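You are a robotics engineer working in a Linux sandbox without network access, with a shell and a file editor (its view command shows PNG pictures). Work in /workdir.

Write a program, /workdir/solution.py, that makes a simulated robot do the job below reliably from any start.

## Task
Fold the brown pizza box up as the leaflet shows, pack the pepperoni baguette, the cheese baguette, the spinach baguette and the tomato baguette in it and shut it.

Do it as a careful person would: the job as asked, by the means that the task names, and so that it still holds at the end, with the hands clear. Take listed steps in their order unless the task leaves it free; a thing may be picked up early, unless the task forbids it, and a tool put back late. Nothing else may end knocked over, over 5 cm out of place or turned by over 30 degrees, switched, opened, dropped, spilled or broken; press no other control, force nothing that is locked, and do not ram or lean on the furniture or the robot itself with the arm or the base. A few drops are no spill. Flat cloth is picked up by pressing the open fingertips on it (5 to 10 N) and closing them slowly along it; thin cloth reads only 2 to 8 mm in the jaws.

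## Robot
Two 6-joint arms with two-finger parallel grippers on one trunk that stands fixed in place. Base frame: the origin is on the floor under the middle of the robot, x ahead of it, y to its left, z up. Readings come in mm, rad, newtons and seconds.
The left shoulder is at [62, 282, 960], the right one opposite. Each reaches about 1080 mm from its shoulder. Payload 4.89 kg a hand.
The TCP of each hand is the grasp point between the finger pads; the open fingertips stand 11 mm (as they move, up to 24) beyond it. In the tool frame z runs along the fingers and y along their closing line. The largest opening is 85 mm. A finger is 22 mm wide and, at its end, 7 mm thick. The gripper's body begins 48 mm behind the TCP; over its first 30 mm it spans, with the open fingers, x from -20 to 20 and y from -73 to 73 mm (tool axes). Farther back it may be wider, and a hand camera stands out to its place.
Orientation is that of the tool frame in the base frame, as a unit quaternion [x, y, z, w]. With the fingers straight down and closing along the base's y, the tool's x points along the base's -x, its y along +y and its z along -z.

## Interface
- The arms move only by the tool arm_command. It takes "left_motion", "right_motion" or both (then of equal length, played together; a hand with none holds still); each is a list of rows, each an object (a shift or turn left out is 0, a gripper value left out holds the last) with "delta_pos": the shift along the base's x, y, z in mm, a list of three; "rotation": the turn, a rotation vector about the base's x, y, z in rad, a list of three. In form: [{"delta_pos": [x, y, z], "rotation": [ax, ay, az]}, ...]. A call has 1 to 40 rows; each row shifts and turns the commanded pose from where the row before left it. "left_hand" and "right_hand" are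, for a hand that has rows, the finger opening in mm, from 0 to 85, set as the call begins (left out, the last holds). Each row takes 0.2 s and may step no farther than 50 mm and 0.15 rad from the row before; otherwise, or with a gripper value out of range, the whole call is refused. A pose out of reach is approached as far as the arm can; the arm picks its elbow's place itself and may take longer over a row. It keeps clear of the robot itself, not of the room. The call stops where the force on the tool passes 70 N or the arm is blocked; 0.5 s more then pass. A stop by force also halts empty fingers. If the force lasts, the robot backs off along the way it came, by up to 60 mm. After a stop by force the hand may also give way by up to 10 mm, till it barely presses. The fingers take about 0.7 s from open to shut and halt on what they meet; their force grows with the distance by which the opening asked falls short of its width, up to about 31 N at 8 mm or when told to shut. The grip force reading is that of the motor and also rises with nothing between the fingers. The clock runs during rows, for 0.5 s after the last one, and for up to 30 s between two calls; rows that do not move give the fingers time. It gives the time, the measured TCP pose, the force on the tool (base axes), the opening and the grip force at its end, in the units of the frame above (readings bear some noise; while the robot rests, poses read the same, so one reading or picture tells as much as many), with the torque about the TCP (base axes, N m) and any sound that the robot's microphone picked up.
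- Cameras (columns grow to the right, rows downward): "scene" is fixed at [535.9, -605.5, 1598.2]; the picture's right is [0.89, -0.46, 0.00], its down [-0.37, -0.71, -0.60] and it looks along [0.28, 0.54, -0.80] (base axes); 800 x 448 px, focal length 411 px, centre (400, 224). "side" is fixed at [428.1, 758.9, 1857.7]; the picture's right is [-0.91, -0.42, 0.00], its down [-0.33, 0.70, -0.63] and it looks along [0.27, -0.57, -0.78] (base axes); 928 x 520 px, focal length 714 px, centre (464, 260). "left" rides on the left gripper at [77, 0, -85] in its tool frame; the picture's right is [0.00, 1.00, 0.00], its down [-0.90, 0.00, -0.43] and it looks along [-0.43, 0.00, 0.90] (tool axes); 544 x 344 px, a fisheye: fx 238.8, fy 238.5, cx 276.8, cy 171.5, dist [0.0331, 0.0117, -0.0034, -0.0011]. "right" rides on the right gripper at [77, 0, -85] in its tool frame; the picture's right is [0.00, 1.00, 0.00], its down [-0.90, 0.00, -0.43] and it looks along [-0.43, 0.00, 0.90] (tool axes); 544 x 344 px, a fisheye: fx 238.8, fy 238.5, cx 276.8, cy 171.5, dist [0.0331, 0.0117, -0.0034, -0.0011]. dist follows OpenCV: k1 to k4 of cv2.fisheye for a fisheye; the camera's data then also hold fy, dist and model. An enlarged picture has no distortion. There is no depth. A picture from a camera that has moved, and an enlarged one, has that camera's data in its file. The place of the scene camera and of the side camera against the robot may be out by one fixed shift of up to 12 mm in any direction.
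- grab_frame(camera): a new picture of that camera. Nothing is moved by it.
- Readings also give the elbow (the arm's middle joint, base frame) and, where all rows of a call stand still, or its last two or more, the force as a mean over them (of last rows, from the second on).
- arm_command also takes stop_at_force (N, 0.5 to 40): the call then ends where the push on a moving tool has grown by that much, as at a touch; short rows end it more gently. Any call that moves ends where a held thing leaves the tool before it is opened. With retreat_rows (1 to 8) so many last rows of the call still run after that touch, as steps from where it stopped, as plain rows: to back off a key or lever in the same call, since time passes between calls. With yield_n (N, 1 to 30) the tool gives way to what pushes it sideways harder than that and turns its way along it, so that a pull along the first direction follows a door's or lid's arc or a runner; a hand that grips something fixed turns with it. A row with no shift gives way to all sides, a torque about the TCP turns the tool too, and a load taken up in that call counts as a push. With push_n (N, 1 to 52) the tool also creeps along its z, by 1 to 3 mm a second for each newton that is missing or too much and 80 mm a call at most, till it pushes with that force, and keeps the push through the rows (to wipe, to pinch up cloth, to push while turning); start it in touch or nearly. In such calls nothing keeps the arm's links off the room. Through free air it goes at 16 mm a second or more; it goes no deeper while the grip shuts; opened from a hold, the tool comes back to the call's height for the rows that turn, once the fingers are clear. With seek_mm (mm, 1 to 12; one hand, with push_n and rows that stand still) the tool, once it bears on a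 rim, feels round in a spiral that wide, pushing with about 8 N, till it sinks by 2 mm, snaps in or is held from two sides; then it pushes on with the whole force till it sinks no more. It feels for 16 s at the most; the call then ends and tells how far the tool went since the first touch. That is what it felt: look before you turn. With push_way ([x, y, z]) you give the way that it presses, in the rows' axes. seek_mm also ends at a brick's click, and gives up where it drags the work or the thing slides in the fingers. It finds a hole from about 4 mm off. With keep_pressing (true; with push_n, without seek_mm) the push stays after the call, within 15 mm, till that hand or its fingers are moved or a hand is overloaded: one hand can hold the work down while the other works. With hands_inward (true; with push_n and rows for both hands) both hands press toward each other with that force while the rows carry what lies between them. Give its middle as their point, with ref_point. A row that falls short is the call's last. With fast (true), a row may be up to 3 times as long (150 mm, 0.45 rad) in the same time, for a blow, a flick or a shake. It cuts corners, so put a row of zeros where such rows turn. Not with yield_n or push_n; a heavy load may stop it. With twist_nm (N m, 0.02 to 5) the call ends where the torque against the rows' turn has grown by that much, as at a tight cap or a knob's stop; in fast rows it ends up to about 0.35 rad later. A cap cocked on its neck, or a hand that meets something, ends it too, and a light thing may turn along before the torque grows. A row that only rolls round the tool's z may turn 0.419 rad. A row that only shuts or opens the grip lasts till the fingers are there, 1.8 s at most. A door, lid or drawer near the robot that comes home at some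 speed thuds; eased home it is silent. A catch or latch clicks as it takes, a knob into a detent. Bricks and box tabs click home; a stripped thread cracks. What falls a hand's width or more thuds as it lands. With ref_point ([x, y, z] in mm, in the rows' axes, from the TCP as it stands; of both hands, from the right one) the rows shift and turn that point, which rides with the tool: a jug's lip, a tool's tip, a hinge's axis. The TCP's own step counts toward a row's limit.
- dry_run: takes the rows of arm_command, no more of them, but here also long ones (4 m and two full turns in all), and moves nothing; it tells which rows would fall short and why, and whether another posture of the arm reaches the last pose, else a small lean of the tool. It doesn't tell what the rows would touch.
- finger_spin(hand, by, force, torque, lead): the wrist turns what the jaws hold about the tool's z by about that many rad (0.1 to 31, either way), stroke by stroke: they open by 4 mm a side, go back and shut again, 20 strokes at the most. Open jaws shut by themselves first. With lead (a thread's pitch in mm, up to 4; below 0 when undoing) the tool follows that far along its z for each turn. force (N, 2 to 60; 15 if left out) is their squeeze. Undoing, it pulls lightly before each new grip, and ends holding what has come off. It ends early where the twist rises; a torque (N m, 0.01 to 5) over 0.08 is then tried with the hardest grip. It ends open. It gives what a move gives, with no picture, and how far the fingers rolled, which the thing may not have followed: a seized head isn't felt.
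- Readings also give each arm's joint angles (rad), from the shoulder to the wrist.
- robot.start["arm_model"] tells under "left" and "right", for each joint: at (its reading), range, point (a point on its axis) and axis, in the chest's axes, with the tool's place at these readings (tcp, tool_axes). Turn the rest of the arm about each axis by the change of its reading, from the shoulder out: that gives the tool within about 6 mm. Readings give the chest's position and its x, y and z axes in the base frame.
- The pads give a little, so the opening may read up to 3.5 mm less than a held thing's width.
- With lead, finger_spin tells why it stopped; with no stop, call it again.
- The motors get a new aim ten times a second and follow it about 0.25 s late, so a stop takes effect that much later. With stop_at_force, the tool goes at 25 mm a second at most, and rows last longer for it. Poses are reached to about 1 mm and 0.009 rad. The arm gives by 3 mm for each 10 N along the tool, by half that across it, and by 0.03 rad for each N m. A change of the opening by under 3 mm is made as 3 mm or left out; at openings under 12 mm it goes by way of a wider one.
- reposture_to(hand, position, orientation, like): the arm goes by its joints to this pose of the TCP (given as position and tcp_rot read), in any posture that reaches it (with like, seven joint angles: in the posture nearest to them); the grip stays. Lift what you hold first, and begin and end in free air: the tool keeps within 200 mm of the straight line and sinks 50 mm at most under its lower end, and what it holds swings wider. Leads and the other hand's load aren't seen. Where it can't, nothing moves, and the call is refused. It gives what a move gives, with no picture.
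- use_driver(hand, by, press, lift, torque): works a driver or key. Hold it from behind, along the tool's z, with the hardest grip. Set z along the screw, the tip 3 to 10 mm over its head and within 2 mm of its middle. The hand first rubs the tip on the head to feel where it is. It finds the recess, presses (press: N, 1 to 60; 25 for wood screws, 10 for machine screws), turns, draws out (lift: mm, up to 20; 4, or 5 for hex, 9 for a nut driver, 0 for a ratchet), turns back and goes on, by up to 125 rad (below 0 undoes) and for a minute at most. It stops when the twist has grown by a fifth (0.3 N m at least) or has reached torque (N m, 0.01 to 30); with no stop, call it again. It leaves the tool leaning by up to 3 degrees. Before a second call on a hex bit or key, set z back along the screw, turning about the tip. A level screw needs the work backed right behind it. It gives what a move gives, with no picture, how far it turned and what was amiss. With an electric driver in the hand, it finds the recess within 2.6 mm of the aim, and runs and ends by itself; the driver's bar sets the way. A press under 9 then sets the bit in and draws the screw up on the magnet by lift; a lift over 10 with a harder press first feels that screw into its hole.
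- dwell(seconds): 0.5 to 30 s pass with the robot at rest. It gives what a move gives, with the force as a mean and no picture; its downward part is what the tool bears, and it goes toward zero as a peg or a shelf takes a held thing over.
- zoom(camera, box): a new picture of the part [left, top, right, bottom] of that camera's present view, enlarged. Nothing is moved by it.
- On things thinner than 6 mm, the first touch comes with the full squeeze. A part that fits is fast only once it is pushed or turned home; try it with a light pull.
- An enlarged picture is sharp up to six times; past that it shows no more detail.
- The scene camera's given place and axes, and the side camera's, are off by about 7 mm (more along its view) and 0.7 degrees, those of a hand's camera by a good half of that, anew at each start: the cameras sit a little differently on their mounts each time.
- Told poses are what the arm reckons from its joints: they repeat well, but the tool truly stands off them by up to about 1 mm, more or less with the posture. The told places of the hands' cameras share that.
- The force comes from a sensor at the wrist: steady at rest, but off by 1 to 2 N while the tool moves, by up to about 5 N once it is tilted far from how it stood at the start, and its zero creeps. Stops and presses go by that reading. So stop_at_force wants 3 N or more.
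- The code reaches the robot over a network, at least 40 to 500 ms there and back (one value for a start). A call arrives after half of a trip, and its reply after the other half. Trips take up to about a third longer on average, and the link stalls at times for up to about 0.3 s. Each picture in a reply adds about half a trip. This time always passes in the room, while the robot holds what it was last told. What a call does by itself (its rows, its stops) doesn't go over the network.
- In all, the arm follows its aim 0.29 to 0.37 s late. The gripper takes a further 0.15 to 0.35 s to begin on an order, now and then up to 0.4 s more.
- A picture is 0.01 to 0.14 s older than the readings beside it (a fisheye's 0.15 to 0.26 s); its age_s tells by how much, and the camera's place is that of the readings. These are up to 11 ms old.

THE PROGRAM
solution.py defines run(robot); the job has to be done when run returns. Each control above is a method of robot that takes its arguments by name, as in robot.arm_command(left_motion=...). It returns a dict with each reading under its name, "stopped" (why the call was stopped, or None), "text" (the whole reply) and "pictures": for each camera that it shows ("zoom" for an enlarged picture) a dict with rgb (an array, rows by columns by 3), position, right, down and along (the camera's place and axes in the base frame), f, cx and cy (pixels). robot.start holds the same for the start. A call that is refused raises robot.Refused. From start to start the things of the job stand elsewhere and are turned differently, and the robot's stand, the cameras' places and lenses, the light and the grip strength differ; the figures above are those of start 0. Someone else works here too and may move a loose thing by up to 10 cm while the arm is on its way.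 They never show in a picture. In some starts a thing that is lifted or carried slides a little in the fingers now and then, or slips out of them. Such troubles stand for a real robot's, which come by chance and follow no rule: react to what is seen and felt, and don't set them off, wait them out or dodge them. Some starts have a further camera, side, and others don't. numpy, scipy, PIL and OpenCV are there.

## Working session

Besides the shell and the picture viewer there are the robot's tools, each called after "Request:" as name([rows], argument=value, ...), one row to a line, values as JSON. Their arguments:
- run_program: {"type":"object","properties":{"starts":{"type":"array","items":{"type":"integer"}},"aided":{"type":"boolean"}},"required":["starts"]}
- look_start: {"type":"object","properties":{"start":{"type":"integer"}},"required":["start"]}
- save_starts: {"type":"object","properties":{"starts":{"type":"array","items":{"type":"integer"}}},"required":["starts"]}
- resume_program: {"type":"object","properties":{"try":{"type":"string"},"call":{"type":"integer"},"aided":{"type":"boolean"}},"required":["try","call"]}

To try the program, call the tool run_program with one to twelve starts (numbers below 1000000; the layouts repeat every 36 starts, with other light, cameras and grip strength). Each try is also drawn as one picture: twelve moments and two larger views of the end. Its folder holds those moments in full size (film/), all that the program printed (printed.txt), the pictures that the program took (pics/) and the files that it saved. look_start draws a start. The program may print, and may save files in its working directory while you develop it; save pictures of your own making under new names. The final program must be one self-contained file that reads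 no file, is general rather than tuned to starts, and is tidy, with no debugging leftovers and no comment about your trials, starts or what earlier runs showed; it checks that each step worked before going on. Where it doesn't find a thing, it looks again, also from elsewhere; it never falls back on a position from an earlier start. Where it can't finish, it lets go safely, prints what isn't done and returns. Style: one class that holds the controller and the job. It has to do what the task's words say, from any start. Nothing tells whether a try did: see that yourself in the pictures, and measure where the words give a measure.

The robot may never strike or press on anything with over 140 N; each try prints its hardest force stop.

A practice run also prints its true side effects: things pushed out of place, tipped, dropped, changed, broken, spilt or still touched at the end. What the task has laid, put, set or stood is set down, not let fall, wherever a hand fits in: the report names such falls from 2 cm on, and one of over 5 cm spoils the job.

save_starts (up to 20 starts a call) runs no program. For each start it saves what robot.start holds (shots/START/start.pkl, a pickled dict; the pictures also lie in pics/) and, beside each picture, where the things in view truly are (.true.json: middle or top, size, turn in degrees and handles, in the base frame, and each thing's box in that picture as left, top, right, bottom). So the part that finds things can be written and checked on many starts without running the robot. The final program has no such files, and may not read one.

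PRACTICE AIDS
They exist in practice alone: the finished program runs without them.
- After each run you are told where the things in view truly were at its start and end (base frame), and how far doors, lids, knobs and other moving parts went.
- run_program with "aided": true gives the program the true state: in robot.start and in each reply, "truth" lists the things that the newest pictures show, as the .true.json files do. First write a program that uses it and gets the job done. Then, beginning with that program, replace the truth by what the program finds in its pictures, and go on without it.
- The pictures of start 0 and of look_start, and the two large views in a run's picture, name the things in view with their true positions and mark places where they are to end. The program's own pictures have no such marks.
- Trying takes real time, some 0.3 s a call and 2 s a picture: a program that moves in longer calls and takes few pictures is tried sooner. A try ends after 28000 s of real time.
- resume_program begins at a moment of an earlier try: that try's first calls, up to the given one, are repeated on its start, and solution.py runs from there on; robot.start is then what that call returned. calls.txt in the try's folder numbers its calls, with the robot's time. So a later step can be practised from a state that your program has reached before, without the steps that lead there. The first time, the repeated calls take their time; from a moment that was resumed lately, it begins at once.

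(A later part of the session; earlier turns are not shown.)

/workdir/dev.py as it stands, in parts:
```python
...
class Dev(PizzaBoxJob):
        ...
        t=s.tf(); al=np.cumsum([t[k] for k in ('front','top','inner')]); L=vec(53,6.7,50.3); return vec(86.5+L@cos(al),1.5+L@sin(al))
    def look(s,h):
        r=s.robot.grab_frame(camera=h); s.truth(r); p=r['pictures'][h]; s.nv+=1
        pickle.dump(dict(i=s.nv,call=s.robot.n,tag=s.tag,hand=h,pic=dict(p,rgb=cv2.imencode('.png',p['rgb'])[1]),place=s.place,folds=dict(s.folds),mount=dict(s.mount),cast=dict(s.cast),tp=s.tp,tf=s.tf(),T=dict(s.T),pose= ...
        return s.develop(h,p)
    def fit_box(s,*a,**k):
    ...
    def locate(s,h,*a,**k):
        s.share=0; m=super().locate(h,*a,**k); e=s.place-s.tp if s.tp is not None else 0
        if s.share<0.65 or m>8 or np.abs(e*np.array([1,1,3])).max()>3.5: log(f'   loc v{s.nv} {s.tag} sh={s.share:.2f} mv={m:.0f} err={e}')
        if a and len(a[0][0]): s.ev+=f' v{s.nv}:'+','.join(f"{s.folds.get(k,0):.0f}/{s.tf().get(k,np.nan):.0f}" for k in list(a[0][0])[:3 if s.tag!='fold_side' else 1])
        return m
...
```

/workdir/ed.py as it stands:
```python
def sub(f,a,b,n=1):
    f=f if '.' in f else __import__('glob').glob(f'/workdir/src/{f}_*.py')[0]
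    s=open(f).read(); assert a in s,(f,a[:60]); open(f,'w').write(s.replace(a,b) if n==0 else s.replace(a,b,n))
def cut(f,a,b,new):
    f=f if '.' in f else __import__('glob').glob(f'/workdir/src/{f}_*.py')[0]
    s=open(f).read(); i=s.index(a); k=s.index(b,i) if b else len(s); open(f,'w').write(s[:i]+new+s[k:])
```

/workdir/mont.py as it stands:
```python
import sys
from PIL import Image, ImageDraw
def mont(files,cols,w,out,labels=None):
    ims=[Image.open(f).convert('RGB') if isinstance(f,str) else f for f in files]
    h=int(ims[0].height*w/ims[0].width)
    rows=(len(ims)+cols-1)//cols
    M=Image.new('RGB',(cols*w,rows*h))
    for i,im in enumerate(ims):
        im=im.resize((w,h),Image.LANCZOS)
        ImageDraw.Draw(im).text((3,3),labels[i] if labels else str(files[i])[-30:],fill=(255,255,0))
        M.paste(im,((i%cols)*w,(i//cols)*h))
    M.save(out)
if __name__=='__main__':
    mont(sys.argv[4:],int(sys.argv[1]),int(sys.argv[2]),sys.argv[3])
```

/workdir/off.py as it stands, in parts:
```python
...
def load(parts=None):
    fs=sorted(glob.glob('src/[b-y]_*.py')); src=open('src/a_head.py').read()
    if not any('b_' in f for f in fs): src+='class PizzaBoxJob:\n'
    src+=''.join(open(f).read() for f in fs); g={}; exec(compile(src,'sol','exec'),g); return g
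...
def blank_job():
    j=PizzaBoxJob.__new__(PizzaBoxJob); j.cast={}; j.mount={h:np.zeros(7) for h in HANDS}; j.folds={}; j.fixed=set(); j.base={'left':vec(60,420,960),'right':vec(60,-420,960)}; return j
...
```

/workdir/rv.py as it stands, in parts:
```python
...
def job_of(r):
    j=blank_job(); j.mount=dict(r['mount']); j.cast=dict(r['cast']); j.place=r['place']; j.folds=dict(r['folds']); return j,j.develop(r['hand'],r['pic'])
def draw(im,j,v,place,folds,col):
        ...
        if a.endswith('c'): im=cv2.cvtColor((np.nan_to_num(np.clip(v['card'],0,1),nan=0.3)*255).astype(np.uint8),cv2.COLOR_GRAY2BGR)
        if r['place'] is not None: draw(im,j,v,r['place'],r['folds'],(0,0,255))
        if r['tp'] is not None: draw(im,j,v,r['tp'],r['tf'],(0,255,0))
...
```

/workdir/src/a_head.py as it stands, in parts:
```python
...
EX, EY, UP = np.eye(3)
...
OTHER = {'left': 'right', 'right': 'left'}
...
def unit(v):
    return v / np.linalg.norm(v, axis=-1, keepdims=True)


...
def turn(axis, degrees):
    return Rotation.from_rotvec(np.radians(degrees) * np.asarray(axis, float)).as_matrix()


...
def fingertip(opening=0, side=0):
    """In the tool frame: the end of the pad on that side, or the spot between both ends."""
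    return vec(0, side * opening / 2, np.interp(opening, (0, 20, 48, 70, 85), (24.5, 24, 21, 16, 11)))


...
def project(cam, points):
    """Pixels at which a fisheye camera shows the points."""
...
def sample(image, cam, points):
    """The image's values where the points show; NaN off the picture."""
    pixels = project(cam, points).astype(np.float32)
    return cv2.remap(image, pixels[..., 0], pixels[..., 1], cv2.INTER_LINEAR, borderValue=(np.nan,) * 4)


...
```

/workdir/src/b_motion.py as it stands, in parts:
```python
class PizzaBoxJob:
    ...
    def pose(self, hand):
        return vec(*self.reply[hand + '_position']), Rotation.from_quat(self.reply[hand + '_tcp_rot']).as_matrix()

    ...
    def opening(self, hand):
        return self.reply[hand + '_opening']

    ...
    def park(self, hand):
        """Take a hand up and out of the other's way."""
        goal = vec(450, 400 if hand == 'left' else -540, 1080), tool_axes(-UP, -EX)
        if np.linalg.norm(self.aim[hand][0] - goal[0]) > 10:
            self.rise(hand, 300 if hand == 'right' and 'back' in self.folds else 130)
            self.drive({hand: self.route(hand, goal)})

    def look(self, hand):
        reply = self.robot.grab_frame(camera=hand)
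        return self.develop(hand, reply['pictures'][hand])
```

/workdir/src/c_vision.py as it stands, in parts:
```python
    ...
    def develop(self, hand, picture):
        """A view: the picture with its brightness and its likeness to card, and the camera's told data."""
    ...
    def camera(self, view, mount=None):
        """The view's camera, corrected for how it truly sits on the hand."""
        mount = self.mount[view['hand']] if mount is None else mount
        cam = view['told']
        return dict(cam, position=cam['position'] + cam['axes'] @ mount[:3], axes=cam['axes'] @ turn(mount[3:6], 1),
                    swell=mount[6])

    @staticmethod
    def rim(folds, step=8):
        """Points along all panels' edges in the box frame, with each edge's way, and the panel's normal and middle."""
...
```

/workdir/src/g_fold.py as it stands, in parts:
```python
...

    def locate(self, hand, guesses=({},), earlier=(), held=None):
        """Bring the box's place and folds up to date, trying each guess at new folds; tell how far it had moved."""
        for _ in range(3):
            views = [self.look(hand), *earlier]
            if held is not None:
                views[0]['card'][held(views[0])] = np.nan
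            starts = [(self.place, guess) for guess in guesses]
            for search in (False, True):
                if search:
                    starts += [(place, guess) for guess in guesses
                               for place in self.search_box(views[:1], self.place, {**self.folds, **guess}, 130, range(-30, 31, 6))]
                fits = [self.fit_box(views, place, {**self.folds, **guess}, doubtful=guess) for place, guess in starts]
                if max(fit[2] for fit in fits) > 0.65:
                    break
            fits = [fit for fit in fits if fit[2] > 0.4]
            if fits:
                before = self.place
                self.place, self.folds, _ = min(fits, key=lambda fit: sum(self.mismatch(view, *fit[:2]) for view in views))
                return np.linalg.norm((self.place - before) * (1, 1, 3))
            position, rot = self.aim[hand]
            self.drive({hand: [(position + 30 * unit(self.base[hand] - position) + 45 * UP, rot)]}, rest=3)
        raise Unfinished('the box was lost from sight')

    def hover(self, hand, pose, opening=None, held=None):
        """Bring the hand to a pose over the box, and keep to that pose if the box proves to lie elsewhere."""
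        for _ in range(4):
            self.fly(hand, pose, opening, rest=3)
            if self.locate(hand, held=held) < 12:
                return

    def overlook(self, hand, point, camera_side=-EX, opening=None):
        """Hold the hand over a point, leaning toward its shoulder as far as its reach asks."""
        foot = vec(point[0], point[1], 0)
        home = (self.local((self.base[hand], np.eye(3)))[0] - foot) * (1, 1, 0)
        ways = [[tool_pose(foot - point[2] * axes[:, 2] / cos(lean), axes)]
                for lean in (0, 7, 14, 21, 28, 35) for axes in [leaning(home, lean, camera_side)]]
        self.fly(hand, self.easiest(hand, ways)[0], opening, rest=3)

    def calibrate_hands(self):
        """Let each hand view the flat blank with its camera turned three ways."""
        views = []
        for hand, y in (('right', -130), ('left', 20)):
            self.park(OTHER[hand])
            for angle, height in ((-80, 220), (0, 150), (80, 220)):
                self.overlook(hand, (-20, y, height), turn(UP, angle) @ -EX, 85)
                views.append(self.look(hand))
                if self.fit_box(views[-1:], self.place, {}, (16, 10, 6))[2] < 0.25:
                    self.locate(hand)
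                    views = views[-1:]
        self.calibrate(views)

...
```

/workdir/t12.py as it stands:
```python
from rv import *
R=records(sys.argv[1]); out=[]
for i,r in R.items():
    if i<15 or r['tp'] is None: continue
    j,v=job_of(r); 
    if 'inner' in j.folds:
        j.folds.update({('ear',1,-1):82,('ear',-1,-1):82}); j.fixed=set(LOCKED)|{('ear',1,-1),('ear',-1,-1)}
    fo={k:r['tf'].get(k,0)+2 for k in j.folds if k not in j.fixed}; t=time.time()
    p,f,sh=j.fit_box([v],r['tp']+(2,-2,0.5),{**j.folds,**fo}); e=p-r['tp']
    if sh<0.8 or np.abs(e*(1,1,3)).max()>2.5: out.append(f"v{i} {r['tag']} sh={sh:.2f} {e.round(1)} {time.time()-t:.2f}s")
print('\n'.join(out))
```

View /workdir/v/a.png

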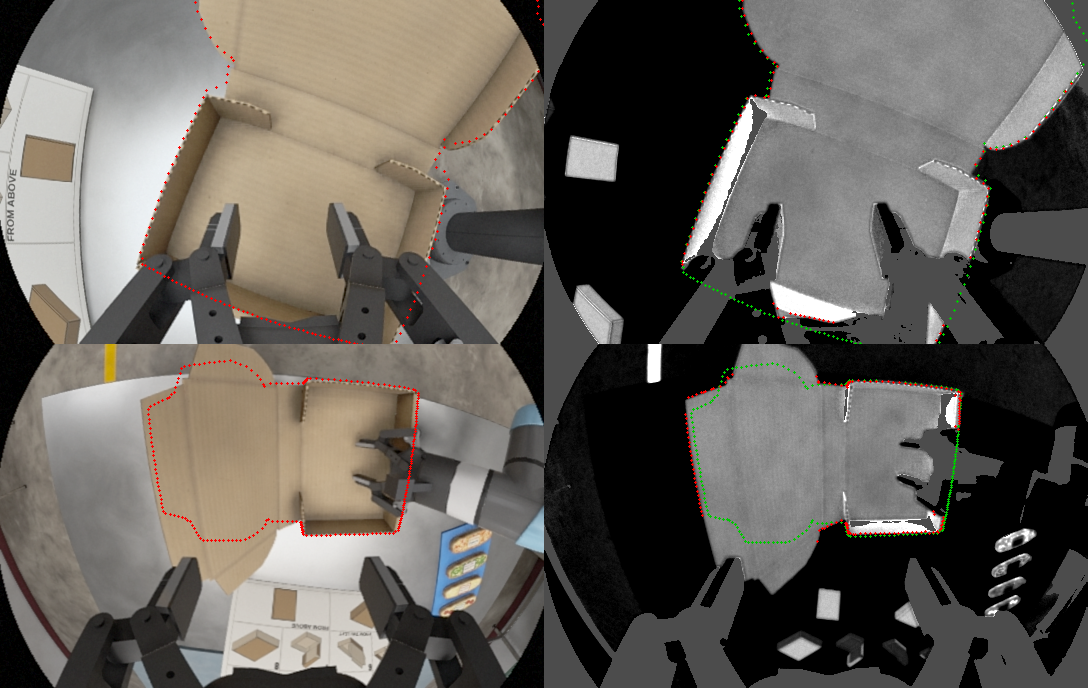

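```bash
cd /workdir && python - <<'E'
from ed import *
cut('b',"    def look(self",None,'''    def look(self, hand, load=()):
        """A new view from a hand, blind where that hand or its load (corners in the tool frame) hides the scene."""
        view = self.develop(hand, self.robot.grab_frame(camera=hand)['pictures'][hand])
        self.hide_hand(view, self.pose(hand), self.opening(hand), load)
        return view

''')
sub('c',"    @staticmethod\n    def rim(",'''    def hide_hand(self, view, pose, opening, load):
        pad, tip = opening / 2, fingertip(opening)[2]
        finger = [[(14, pad - 2, tip + 2), (14, pad + 10, tip + 2), (14, pad - 2, tip - 42), (14, pad + 17, tip - 42)],
                  [(17, pad - 2, tip - 36), (17, pad + 30, tip - 42), (22, 0, -58), (22, 76, -58)], [(32, 0, -47), (32, 42, -47), (40, 0, -70), (40, 42, -70)]]
        solids = [[(x * a, y * b, z) for x, y, z in part for a in (-1, 1)] for part in finger for b in (-1, 1)]
        hidden = np.zeros(view['card'].shape, np.uint8)
        for corners in filter(len, solids + [load]):
            points = np.concatenate([np.linspace(a, b, 6) for a, b in itertools.combinations(np.array(corners, float), 2)])
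            pixels = project(self.camera(view), pose[0] + points @ pose[1].T)
            cv2.fillConvexPoly(hidden, cv2.convexHull(np.rint(pixels).astype(np.int32)), 1)
        view['hidden'] = hidden > 0
        view['card'][view['hidden']] = np.nan

    @staticmethod
    def rim(''')
sub('g',"def locate(self, hand, guesses=({},), earlier=(), held=None):","def locate(self, hand, guesses=({},), earlier=(), load=()):")
sub('g',"""            views = [self.look(hand), *earlier]
            if held is not None:
                views[0]['card'][held(views[0])] = np.nan
""","""            views = [self.look(hand, load), *earlier]
""")
sub('g',"def hover(self, hand, pose, opening=None, held=None):","def hover(self, hand, pose, opening=None, load=()):")
sub('g',"self.locate(hand, held=held)","self.locate(hand, load=load)")
sub('g',"""        for hand, y in (('right', -130), ('left', 20)):
            self.park(OTHER[hand])
            for angle, height in ((-80, 220), (0, 150), (80, 220)):
                self.overlook(hand, (-20, y, height), turn(UP, angle) @ -EX, 85)""","""        for hand, y in (('right', -130), ('left', 20)):
            self.park(OTHER[hand])
            for angle, height in ((-80, 220), (0, 150), (80, 220)):
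                self.overlook(hand, (-20, y + 0.9 * angle, height), turn(UP, angle) @ -EX, 85)""")
sub('dev.py',"def look(s,h):","def look(s,h,load=()):")
sub('dev.py',"        return s.develop(h,p)","        v=s.develop(h,p); s.hide_hand(v,s.pose(h),s.opening(h),load); return v")
sub('dev.py',"pose=s.pose(h),o=s.opening(h))","pose=s.pose(h),o=s.opening(h),load=load)")
sub('rv.py',"return j,j.develop(r['hand'],r['pic'])","v=j.develop(r['hand'],r['pic']); j.hide_hand(v,r['pose'],r['o'],r.get('load',())); return j,v")
sub('rv.py',"        if r['place'] is not None: draw","        cv2.drawContours(im,cv2.findContours(v['hidden'].astype(np.uint8),1,2)[0],-1,(255,255,0),1)\n        if r['place'] is not None: draw")
E
python t12.py 059_start34;python t12.py 059_start27; python rv.py 059_start34 3 400 46 23 40
```

```text
v17 fold_side sh=0.62 [-1.3 -1.1 -0.8] 0.11s
v21 fold_side sh=1.00 [-1.8  2.3 -0.9] 0.19s
v22 fold_side sh=0.62 [-1.   0.8 -1. ] 0.19s
v23 fold_ear sh=0.99 [ 0.2  1.8 -1. ] 0.29s
v29 set_up sh=0.98 [-1.3  3.8 -0.9] 0.29s
v30 fold_ear sh=0.98 [-3.2 -3.  -1.1] 0.29s
v31 fold_ear sh=0.98 [-2.1 -1.2 -0.9] 0.30s
v33 fold_ear sh=0.98 [-2.2 -0.3 -1.2] 0.30s
v35 raise_front sh=0.74 [-2.7 -1.2 -0.2] 0.31s
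v36 set_up sh=0.92 [-0.  -0.  -0.9] 0.11s
v37 set_up sh=0.91 [ 0.6 -1.5 -0.9] 0.10s
v38 set_up sh=0.81 [ 1.9 -0.  -0.8] 0.11s
v39 raise_lid sh=0.80 [ 2.7  0.3 -0.7] 0.11s
v40 raise_lid sh=0.45 [-1.2  0.8 -0.8] 0.11s
v41 set_up sh=1.00 [ 1.1  1.7 -1. ] 0.19s
v45 set_up sh=0.92 [ 0.  -1.7 -0.9] 0.20s
v51 fold_flap sh=0.82 [-1.1 -0.2 -0.8] 0.26s
v15 set_up sh=0.72 [ 0.1 -0.6 -0.4] 0.10s
v17 fold_side sh=0.61 [-0.9 -0.2 -0.3] 0.10s
v19 set_up sh=0.72 [-1.1 -0.1 -0.2] 0.20s
v22 fold_side sh=0.54 [ 0.3 -0.8 -0.2] 0.18s
v30 set_up sh=0.80 [-1.4 -0.9  0. ] 0.30s
```

View /workdir/v/a.png

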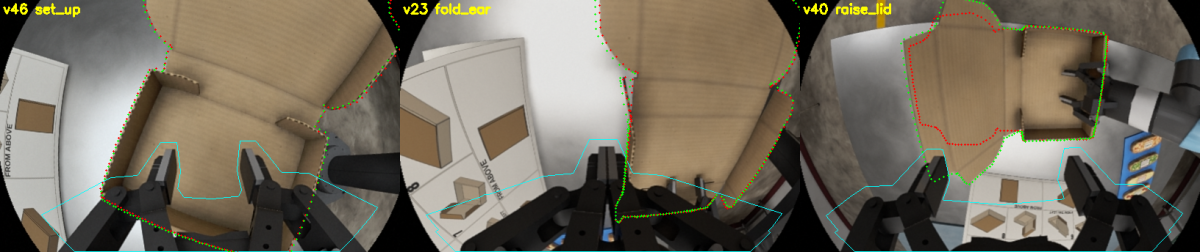

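```bash
cd /workdir && sed -i 's/\[(17, pad - 2, tip - 36), (17, pad + 30, tip - 42), (22, 0, -58), (22, 76, -58)\]/[(16, pad - 2, tip - 36), (14, pad + 26, tip - 42), (20, 0, -58), (14, 66, -58)]/' src/c_vision.py && ls runs/044*/pics | head -30 | tr '\n' ' '; ls shots/3 shots/3/pics; cat > t14.py <<'E'
from off import *
import cv2,json
def shot(n):
    s=pickle.load(open(f'shots/{n}/start.pkl','rb')); T={}
    for f in glob.glob(f'shots/{n}/**/*.true.json',recursive=True):
        d=json.load(open(f)); d=d if isinstance(d,list) else d.get('things',d)
        for t in d: T[t['name']]=t
    return s,T
if __name__=='__main__':
  tiles=[]
  for n in (2,7,12,16,18,22,27,34):
    recs,T=pickle.load(open(f'runs/048_start{n}/rec.pkl','rb')); j=blank_job(); b=[v for k,v in T.items() if 'baguette board' in k]
    B=[np.array(v['centre']) for k,v in T.items() if k.endswith('baguette')]; c=np.mean(B,0); u=unit(B[0]-B[-1]); u[2]=0; w=np.cross(UP,u)
    r=min([r for r in recs if r['hand']=='left'],key=lambda r:np.linalg.norm(r['pic']['position']-c)); v=j.develop('left',r['pic'])
    g=c+UP*8+np.arange(-190,190,1.2)[None,:,None]*u+np.arange(-100,100,1.2)[:,None,None]*w
    tiles.append(np.nan_to_num(sample(r['pic']['rgb'].astype(np.float32),j.camera(v),g)).astype(np.uint8)[...,::-1])
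  cv2.imwrite('v/a.png',np.vstack([np.hstack(tiles[:4]),np.hstack(tiles[4:])]))
E
python t14.py; cat e17.py | head -40
```

```text
280_zoom.json 280_zoom.png 281_scene.json 281_scene.png 282_side.json 282_side.png 285_left.json 285_left.png 289_left.json 289_left.png 291_scene.json 291_scene.png 292_side.json 292_side.png 295_scene.json 295_scene.png 296_side.json 296_side.png 301_scene.json 301_scene.png 302_side.json 302_side.png 304_left.json 304_left.png 308_left.json 308_left.png 310_scene.json 310_scene.png 311_side.json 311_side.png shots/3:
pics
start.pkl

shots/3/pics:
000_left.json
000_left.png
000_left.true.json
000_right.json
000_right.png
000_right.true.json
000_scene.json
000_scene.png
000_scene.true.json
000_side.json
000_side.png
000_side.true.json
@guard
def run(robot):
    d=Exp(robot); d.setup(); W=d.W; d.look('side')
    d.mv('right',d.glide('right',W((-150,-330,300),rz(90)@DOWN)))
    h='left'
    def show(tag):
        d.pic('scene'); d.pic('side')
        print(tag,[(k[:3],(d.B.T@(np.array(t['centre'])-d.o)).round(1).tolist(),round((t['yaw']-np.degrees(np.arctan2(d.B[1,0],d.B[0,0])))%180,1),t['tilt']) for k,t in d.truth.items() if k.endswith('baguette')])
    for k,op,x0,x1 in (('pepperoni',0,-55,-83),('cheese',43,55,83),('spinach',40,-8,-35),('tomato',43,25,None)):
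        t=d.truth[k+' baguette']; c=np.array(t['centre']); a=np.radians(t['yaw']); u=A(np.cos(a),np.sin(a),0)
        if u@d.B[:,1]<0: u=-u
        R=fr(-UP,u); tip=lambda z:(A(c[0],c[1],748+z+21),R)
        d.mv(h,d.glide(h,tip(90))+ST,62); d.pic('left','b_'+k)
        d.mv(h,[tip(5)]+ST); d.mv(h,ST*2,op); print(k,d.last['left_opening'],d.last['left_finger_force'])
        d.mv(h,[tip(100)]+ST*3); print('load',d.last['left_force'],d.last['left_opening'],d.last['left_finger_force']); d.pic('left','h_'+k)
        Rb=fr(-UP,A(0,1,0)); F=(0,0,21)
        d.mv(h,d.glide(h,W((x0,-4,105),Rb,F))+[W((x0,-4,9),Rb,F)]+ST,step=25); print('down',d.F(h)); show('held')
        d.mv(h,ST*2,51); d.mv(h,[W((x0,-4,80),Rb,F)],step=20); show('put')
        if x1 is not None:
            sg=np.sign(x1); xs=x0-sg*(23+18); xe=x1-sg*(23+8)
            d.mv(h,[W((xs,-4,80),Rb)]+ST,0); d.mv(h,[W((xs,-4,7),Rb)],step=25); d.mv(h,[W((xe,-4,7),Rb)]+ST,step=5); print('push',d.F(h))
            d.mv(h,[W((xe-sg*6,-4,7),Rb),W((xe-sg*6,-4,100),Rb)]); show('pushed')
    d.rise(h,250)
    d.zoomat('side',d.o+d.B@A(0,-20,50),200,'f1')
```

View /workdir/v/a.png

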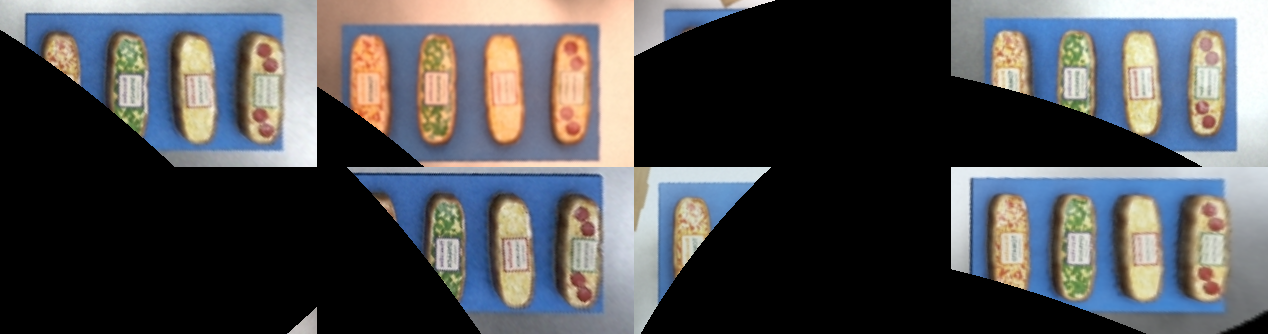

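```bash
cd /workdir && ls runs/044*/pics/*left.png | tr '\n' ' '; python mont.py 3 440 v/a.png $(ls runs/044*/pics/*left.png | sed -n '1p;2p;8p') $(ls runs/04[567]*/pics/*left.png runs/04[567]*/pics/*right.png 2>/dev/null | head -2) $(ls runs/044*/pics/*zoom.png | tail -1)
```

```text
runs/044_start14/pics/285_left.png runs/044_start14/pics/289_left.png runs/044_start14/pics/304_left.png runs/044_start14/pics/308_left.png runs/044_start14/pics/323_left.png runs/044_start14/pics/327_left.png runs/044_start14/pics/342_left.png runs/044_start14/pics/346_left.png 
```

View /workdir/v/a.png

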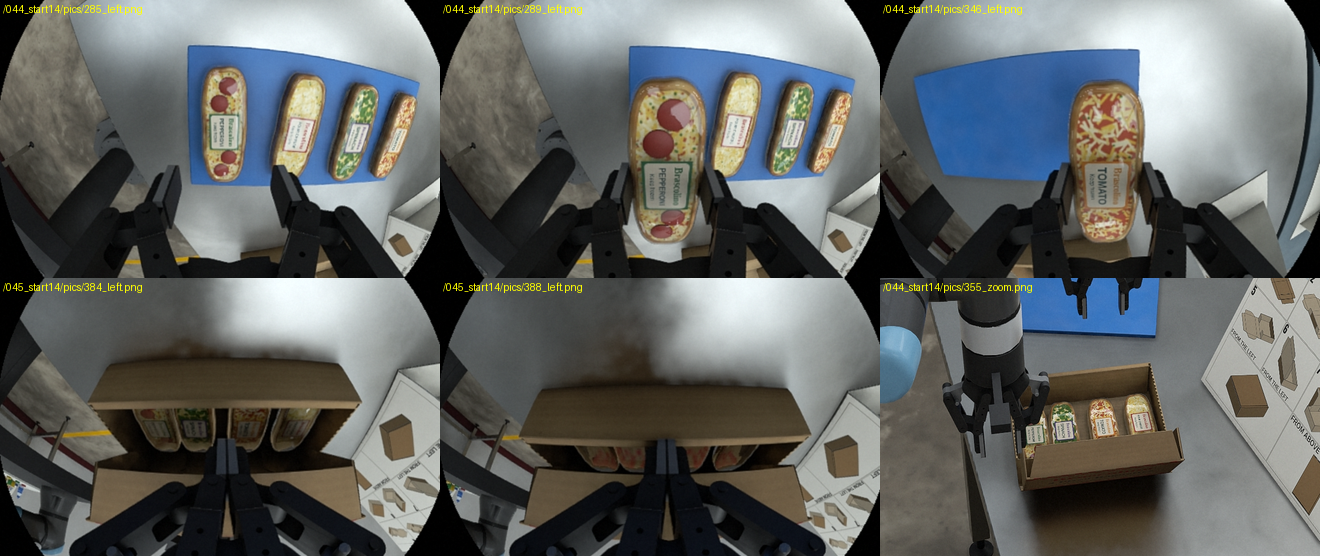

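```bash
cd /workdir && cat e18.py; grep -v '^\[' runs/047*/log.txt | cut -c1-170 | sed 's/  */ /g' | head -40
```

```text
@guard
def run(robot):
    d=Exp(robot); d.setup(); W=d.W; d.look('side')
    EY=A(0,1,0)
    def Lp(y,z,lam):
        R=fr(A(0,-np.sin(np.radians(lam)),-np.cos(np.radians(lam))),EY); return W((0,y,z),R,(-9,0,23.5))
    d.mv('left',d.glide('left',Lp(130,120,45))+[Lp(100,42,45),Lp(90,42,45)],0)
    w=76
    def Rp(a,b,s,lam,off=2):
        l=np.radians(lam); R=fr(A(0,np.sin(l),-np.cos(l)),-EX); return W(lidpt(a,b,s,-off),R,(0,w/2*np.sign(R[1,1]),reach_tip(w)))
    def log(t): d.pic('side'); d.lid('right',t); print('     FL',d.F('left'),d.at('left',(-9,0,23.5)))
    d.mv('right',d.glide('right',Rp(39,10,260,55,40))+[Rp(39,10,150,55,25)],w); log('behind')
    d.mv('right',[Rp(a,b,150,55) for a,b in zip(np.linspace(39,72,9),np.linspace(10,18,9))]+ST); log('s1')
    d.mv('right',[Rp(78,18,110,55),Rp(84,19,80,55),Rp(90,20,70,55)]+ST,step=15); log('s2')
    def St(e,zT=45,off=0.5):
        T=A(-88.2,zT); H=A(-86.5,54.7); t=np.radians(e); u=A(np.cos(t),np.sin(t)); n=A(-u[1],u[0]); q=H+off*n-T
        s=-q@u+np.sqrt((q@u)**2-q@q+w*w); L=H+off*n+s*u; lam=np.degrees(np.arctan2(*(L-T)[::-1]))
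        return Rp(90,90-e,s,min(lam,55),off)
    for e0,e1 in ((65,50),(47,36),(33,21)):
        d.mv('right',[St(e) for e in np.linspace(e0,e1,6)]+ST); log(e1)
    def Fp(e,c,r=32,lam=28,off=1.7):
        p=lidpt(90,90-e,163.3)+r*E2(180-e+c)-off*E2(270-e+c); return Lp(p[1]+2,p[2],lam)
    d.mv('left',[Lp(135,60,45),Lp(135,135,35),Fp(22,54,off=14)]+ST); log('left up')
    d.mv('left',[Fp(22,c) for c in np.linspace(54,112,9)]+ST); log('tuck'); d.pic('left','g0')
    es=np.linspace(21,11,7)
    d.go(left=[Lp(72,z,28) for z in np.linspace(82,66,7)]+ST,right=[St(e-3) for e in es]+ST); log('in'); d.pic('left','g1')
    d.mv('left',[Lp(100,80,28),Lp(100,120,20),Lp(55,120,10)]+ST); log('clear')
    d.go(left=[Lp(55,z,10) for z in np.linspace(85,58,7)]+ST,right=[St(e) for e in np.linspace(8,1,7)]+ST); log('down')
    d.mv('left',[Lp(55,53,10)]+ST*3,step=2); log('press'); d.zoomat('side',d.o+d.B@A(0,0,60),200,'f1')
    d.mv('right',[Rp(90,90,55,10,30),Rp(90,90,-60,20,200)]); log('right off')
    d.mv('left',[Lp(55,200,10)]); log('left off'); d.note(robot.dwell(seconds=5)); log('end'); d.zoomat('side',d.o+d.B@A(0,0,60),200,'f2')
 ang wt=86 llw=91 lf=54 l=10 iw=93 ls=89 fw=90 lbe=85 lfe=90 bw=39 [719, -112, 741, 172]
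 ang wt=86 llw=91 lf=54 l=10 iw=93 ls=89 fw=90 lbe=85 lfe=90 bw=39 [719, -112, 741, 172]
behind tip [ -0.1 -257. 94.1] F [-1.4 0.7 0.8] bw,lid,flap 39.2? 10.0 53.8 wings 89.1 90.7 ears 85.1? 85.1? [-0. -0.1 1. ] 
 FL [-2.2 0.6 0.5] [-0.6 91.2 41.3]
s1 tip [ -0.5 -116.9 165. ] F [-1.6 0.4 0.3] bw,lid,flap 74.0 16.6 53.8 wings 89.1 90.7 ears 85.1? 85.1? [-0. -0.1 1. ] 
 FL [-1.9 0.8 0.4] [ 0.4 91.1 41.6]
s2 tip [ -0.6 -76.6 83.8] F [-1.5 -0. 1.4] bw,lid,flap 90.3 20.5 53.8? wings 89.1 90.7 ears 89.9 89.9 [-0. -0.1 1. ] 
 FL [-2.1 0.9 0.3] [ 0.3 91. 41.6]
50 tip [ -0.5 -56.7 70.4] F [-1.4 -1.6 2. ] bw,lid,flap 90.5 38.9 53.8? wings 89.1 90.7 ears 90.1 90.1 [-0.2 0.9 1. ] 
 FL [-2.3 2.6 0.7] [ 0.3 91.4 41.7]
36 tip [ -0.3 -51.7 62.9] F [-1.7 -1.7 1.7] bw,lid,flap 90.5 53.1 53.7 wings 89.1? 90.7 ears 90.1 90.1 [-0.2 0.9 1. ] 
 FL [-2. 3.1 0.1] [ 0.3 91.4 41.7]
21 tip [ -0.1 -49.4 54.2] F [-0.4 -0.9 1.6] bw,lid,flap 90.5 67.6 53.7 wings 89.1? 90.7 ears 90.0 90.0 [-0.2 0.9 1. ] 
 FL [-1.8 2.5 0.4] [ 0.3 91.4 41.7]
left up tip [ -0.4 -49. 54.3] F [-1.6 0.1 1.5] bw,lid,flap 90.5 68.1 53.7 wings 89.1 90.7 ears 90.0 90.0 [-0.2 0.9 1. ] 
 FL [-1.2 0.2 0.5] [ 0.2 102.1 110. ]
tuck tip [ -0.5 -49.9 53.8] F [-1. -3.3 0.1] bw,lid,flap 86.5 72.9 103.3 wings 89.1 90.7? ears 89.4 89.4 [-0.2 0.9 1. ] 
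 FL [-1.2 5.5 1.1] [ 0.2 70.9 82.8]
in tip [ -0.3 -48.7 47.9] F [-1.5 -3.6 6. ] bw,lid,flap 86.7 81.9 101.1 wings 89.1 90.7? ears 89.4 89.4 [0.8 1.1 1. ] 
 FL [-0.1 5.4 0.5] [-0.2 74.5 63.5]
clear tip [ -0.4 -48.9 46.9] F [-1.5 -0.4 1.3] bw,lid,flap 86.9 83.8 92.2 wings 89.1 89.0 ears 89.4 89.4 [0.7 2.1 1. ] 
 FL [-0.7 0.5 0.2] [ -0.4 54.9 120.1]
down tip [ -0.1 -49.2 41.7] F [-0.5 0.6 0.5] bw,lid,flap 87.7 93.0 86.7 wings 88.7 89.0? ears 89.6 89.6 [0.7 2.1 1. ] 
 FL [-0.3 0.1 1.8] [-0.6 55.3 57.9]
press tip [ -0.1 -49.2 41.8] F [-0.6 0.7 0.5] bw,lid,flap 87.8 94.6 85.2 wings 88.7 89.0? ears 89.7 89.6 [0.7 2.1 1. ] 
 FL [-0.5 0.1 1.9] [-0.4 55.3 53.4]
right off tip [ -0.1 -179.2 233.1] F [-0.9 1. -0.1] bw,lid,flap 87.7 94.6 85.2 wings 88.7 88.5 ears 89.7? 89.6? [0.7 2.1 1. ] 
 FL [-1.4 0.7 2.6] [-0.4 55.2 53.4]
left off tip [ -0.1 -178.5 233.3] F [-1. 0.6 -0.2] bw,lid,flap 87.7 94.6 85.2 wings 88.7 88.5 ears 89.7? 89.6? [0.7 2.1 1. ] 
 FL [-0.3 0.4 -0.4] [ -0.2 55.7 200.4]
end tip [ -0.1 -178.5 233.3] F [-1. 0.6 -0.2] bw,lid,flap 87.7 94.6 85.2 wings 88.7 88.5 ears 89.7? 89.6? [0.7 2.1 1. ] 
 FL [-0.3 0.4 -0.4] [ -0.2 55.7 200.4]
```

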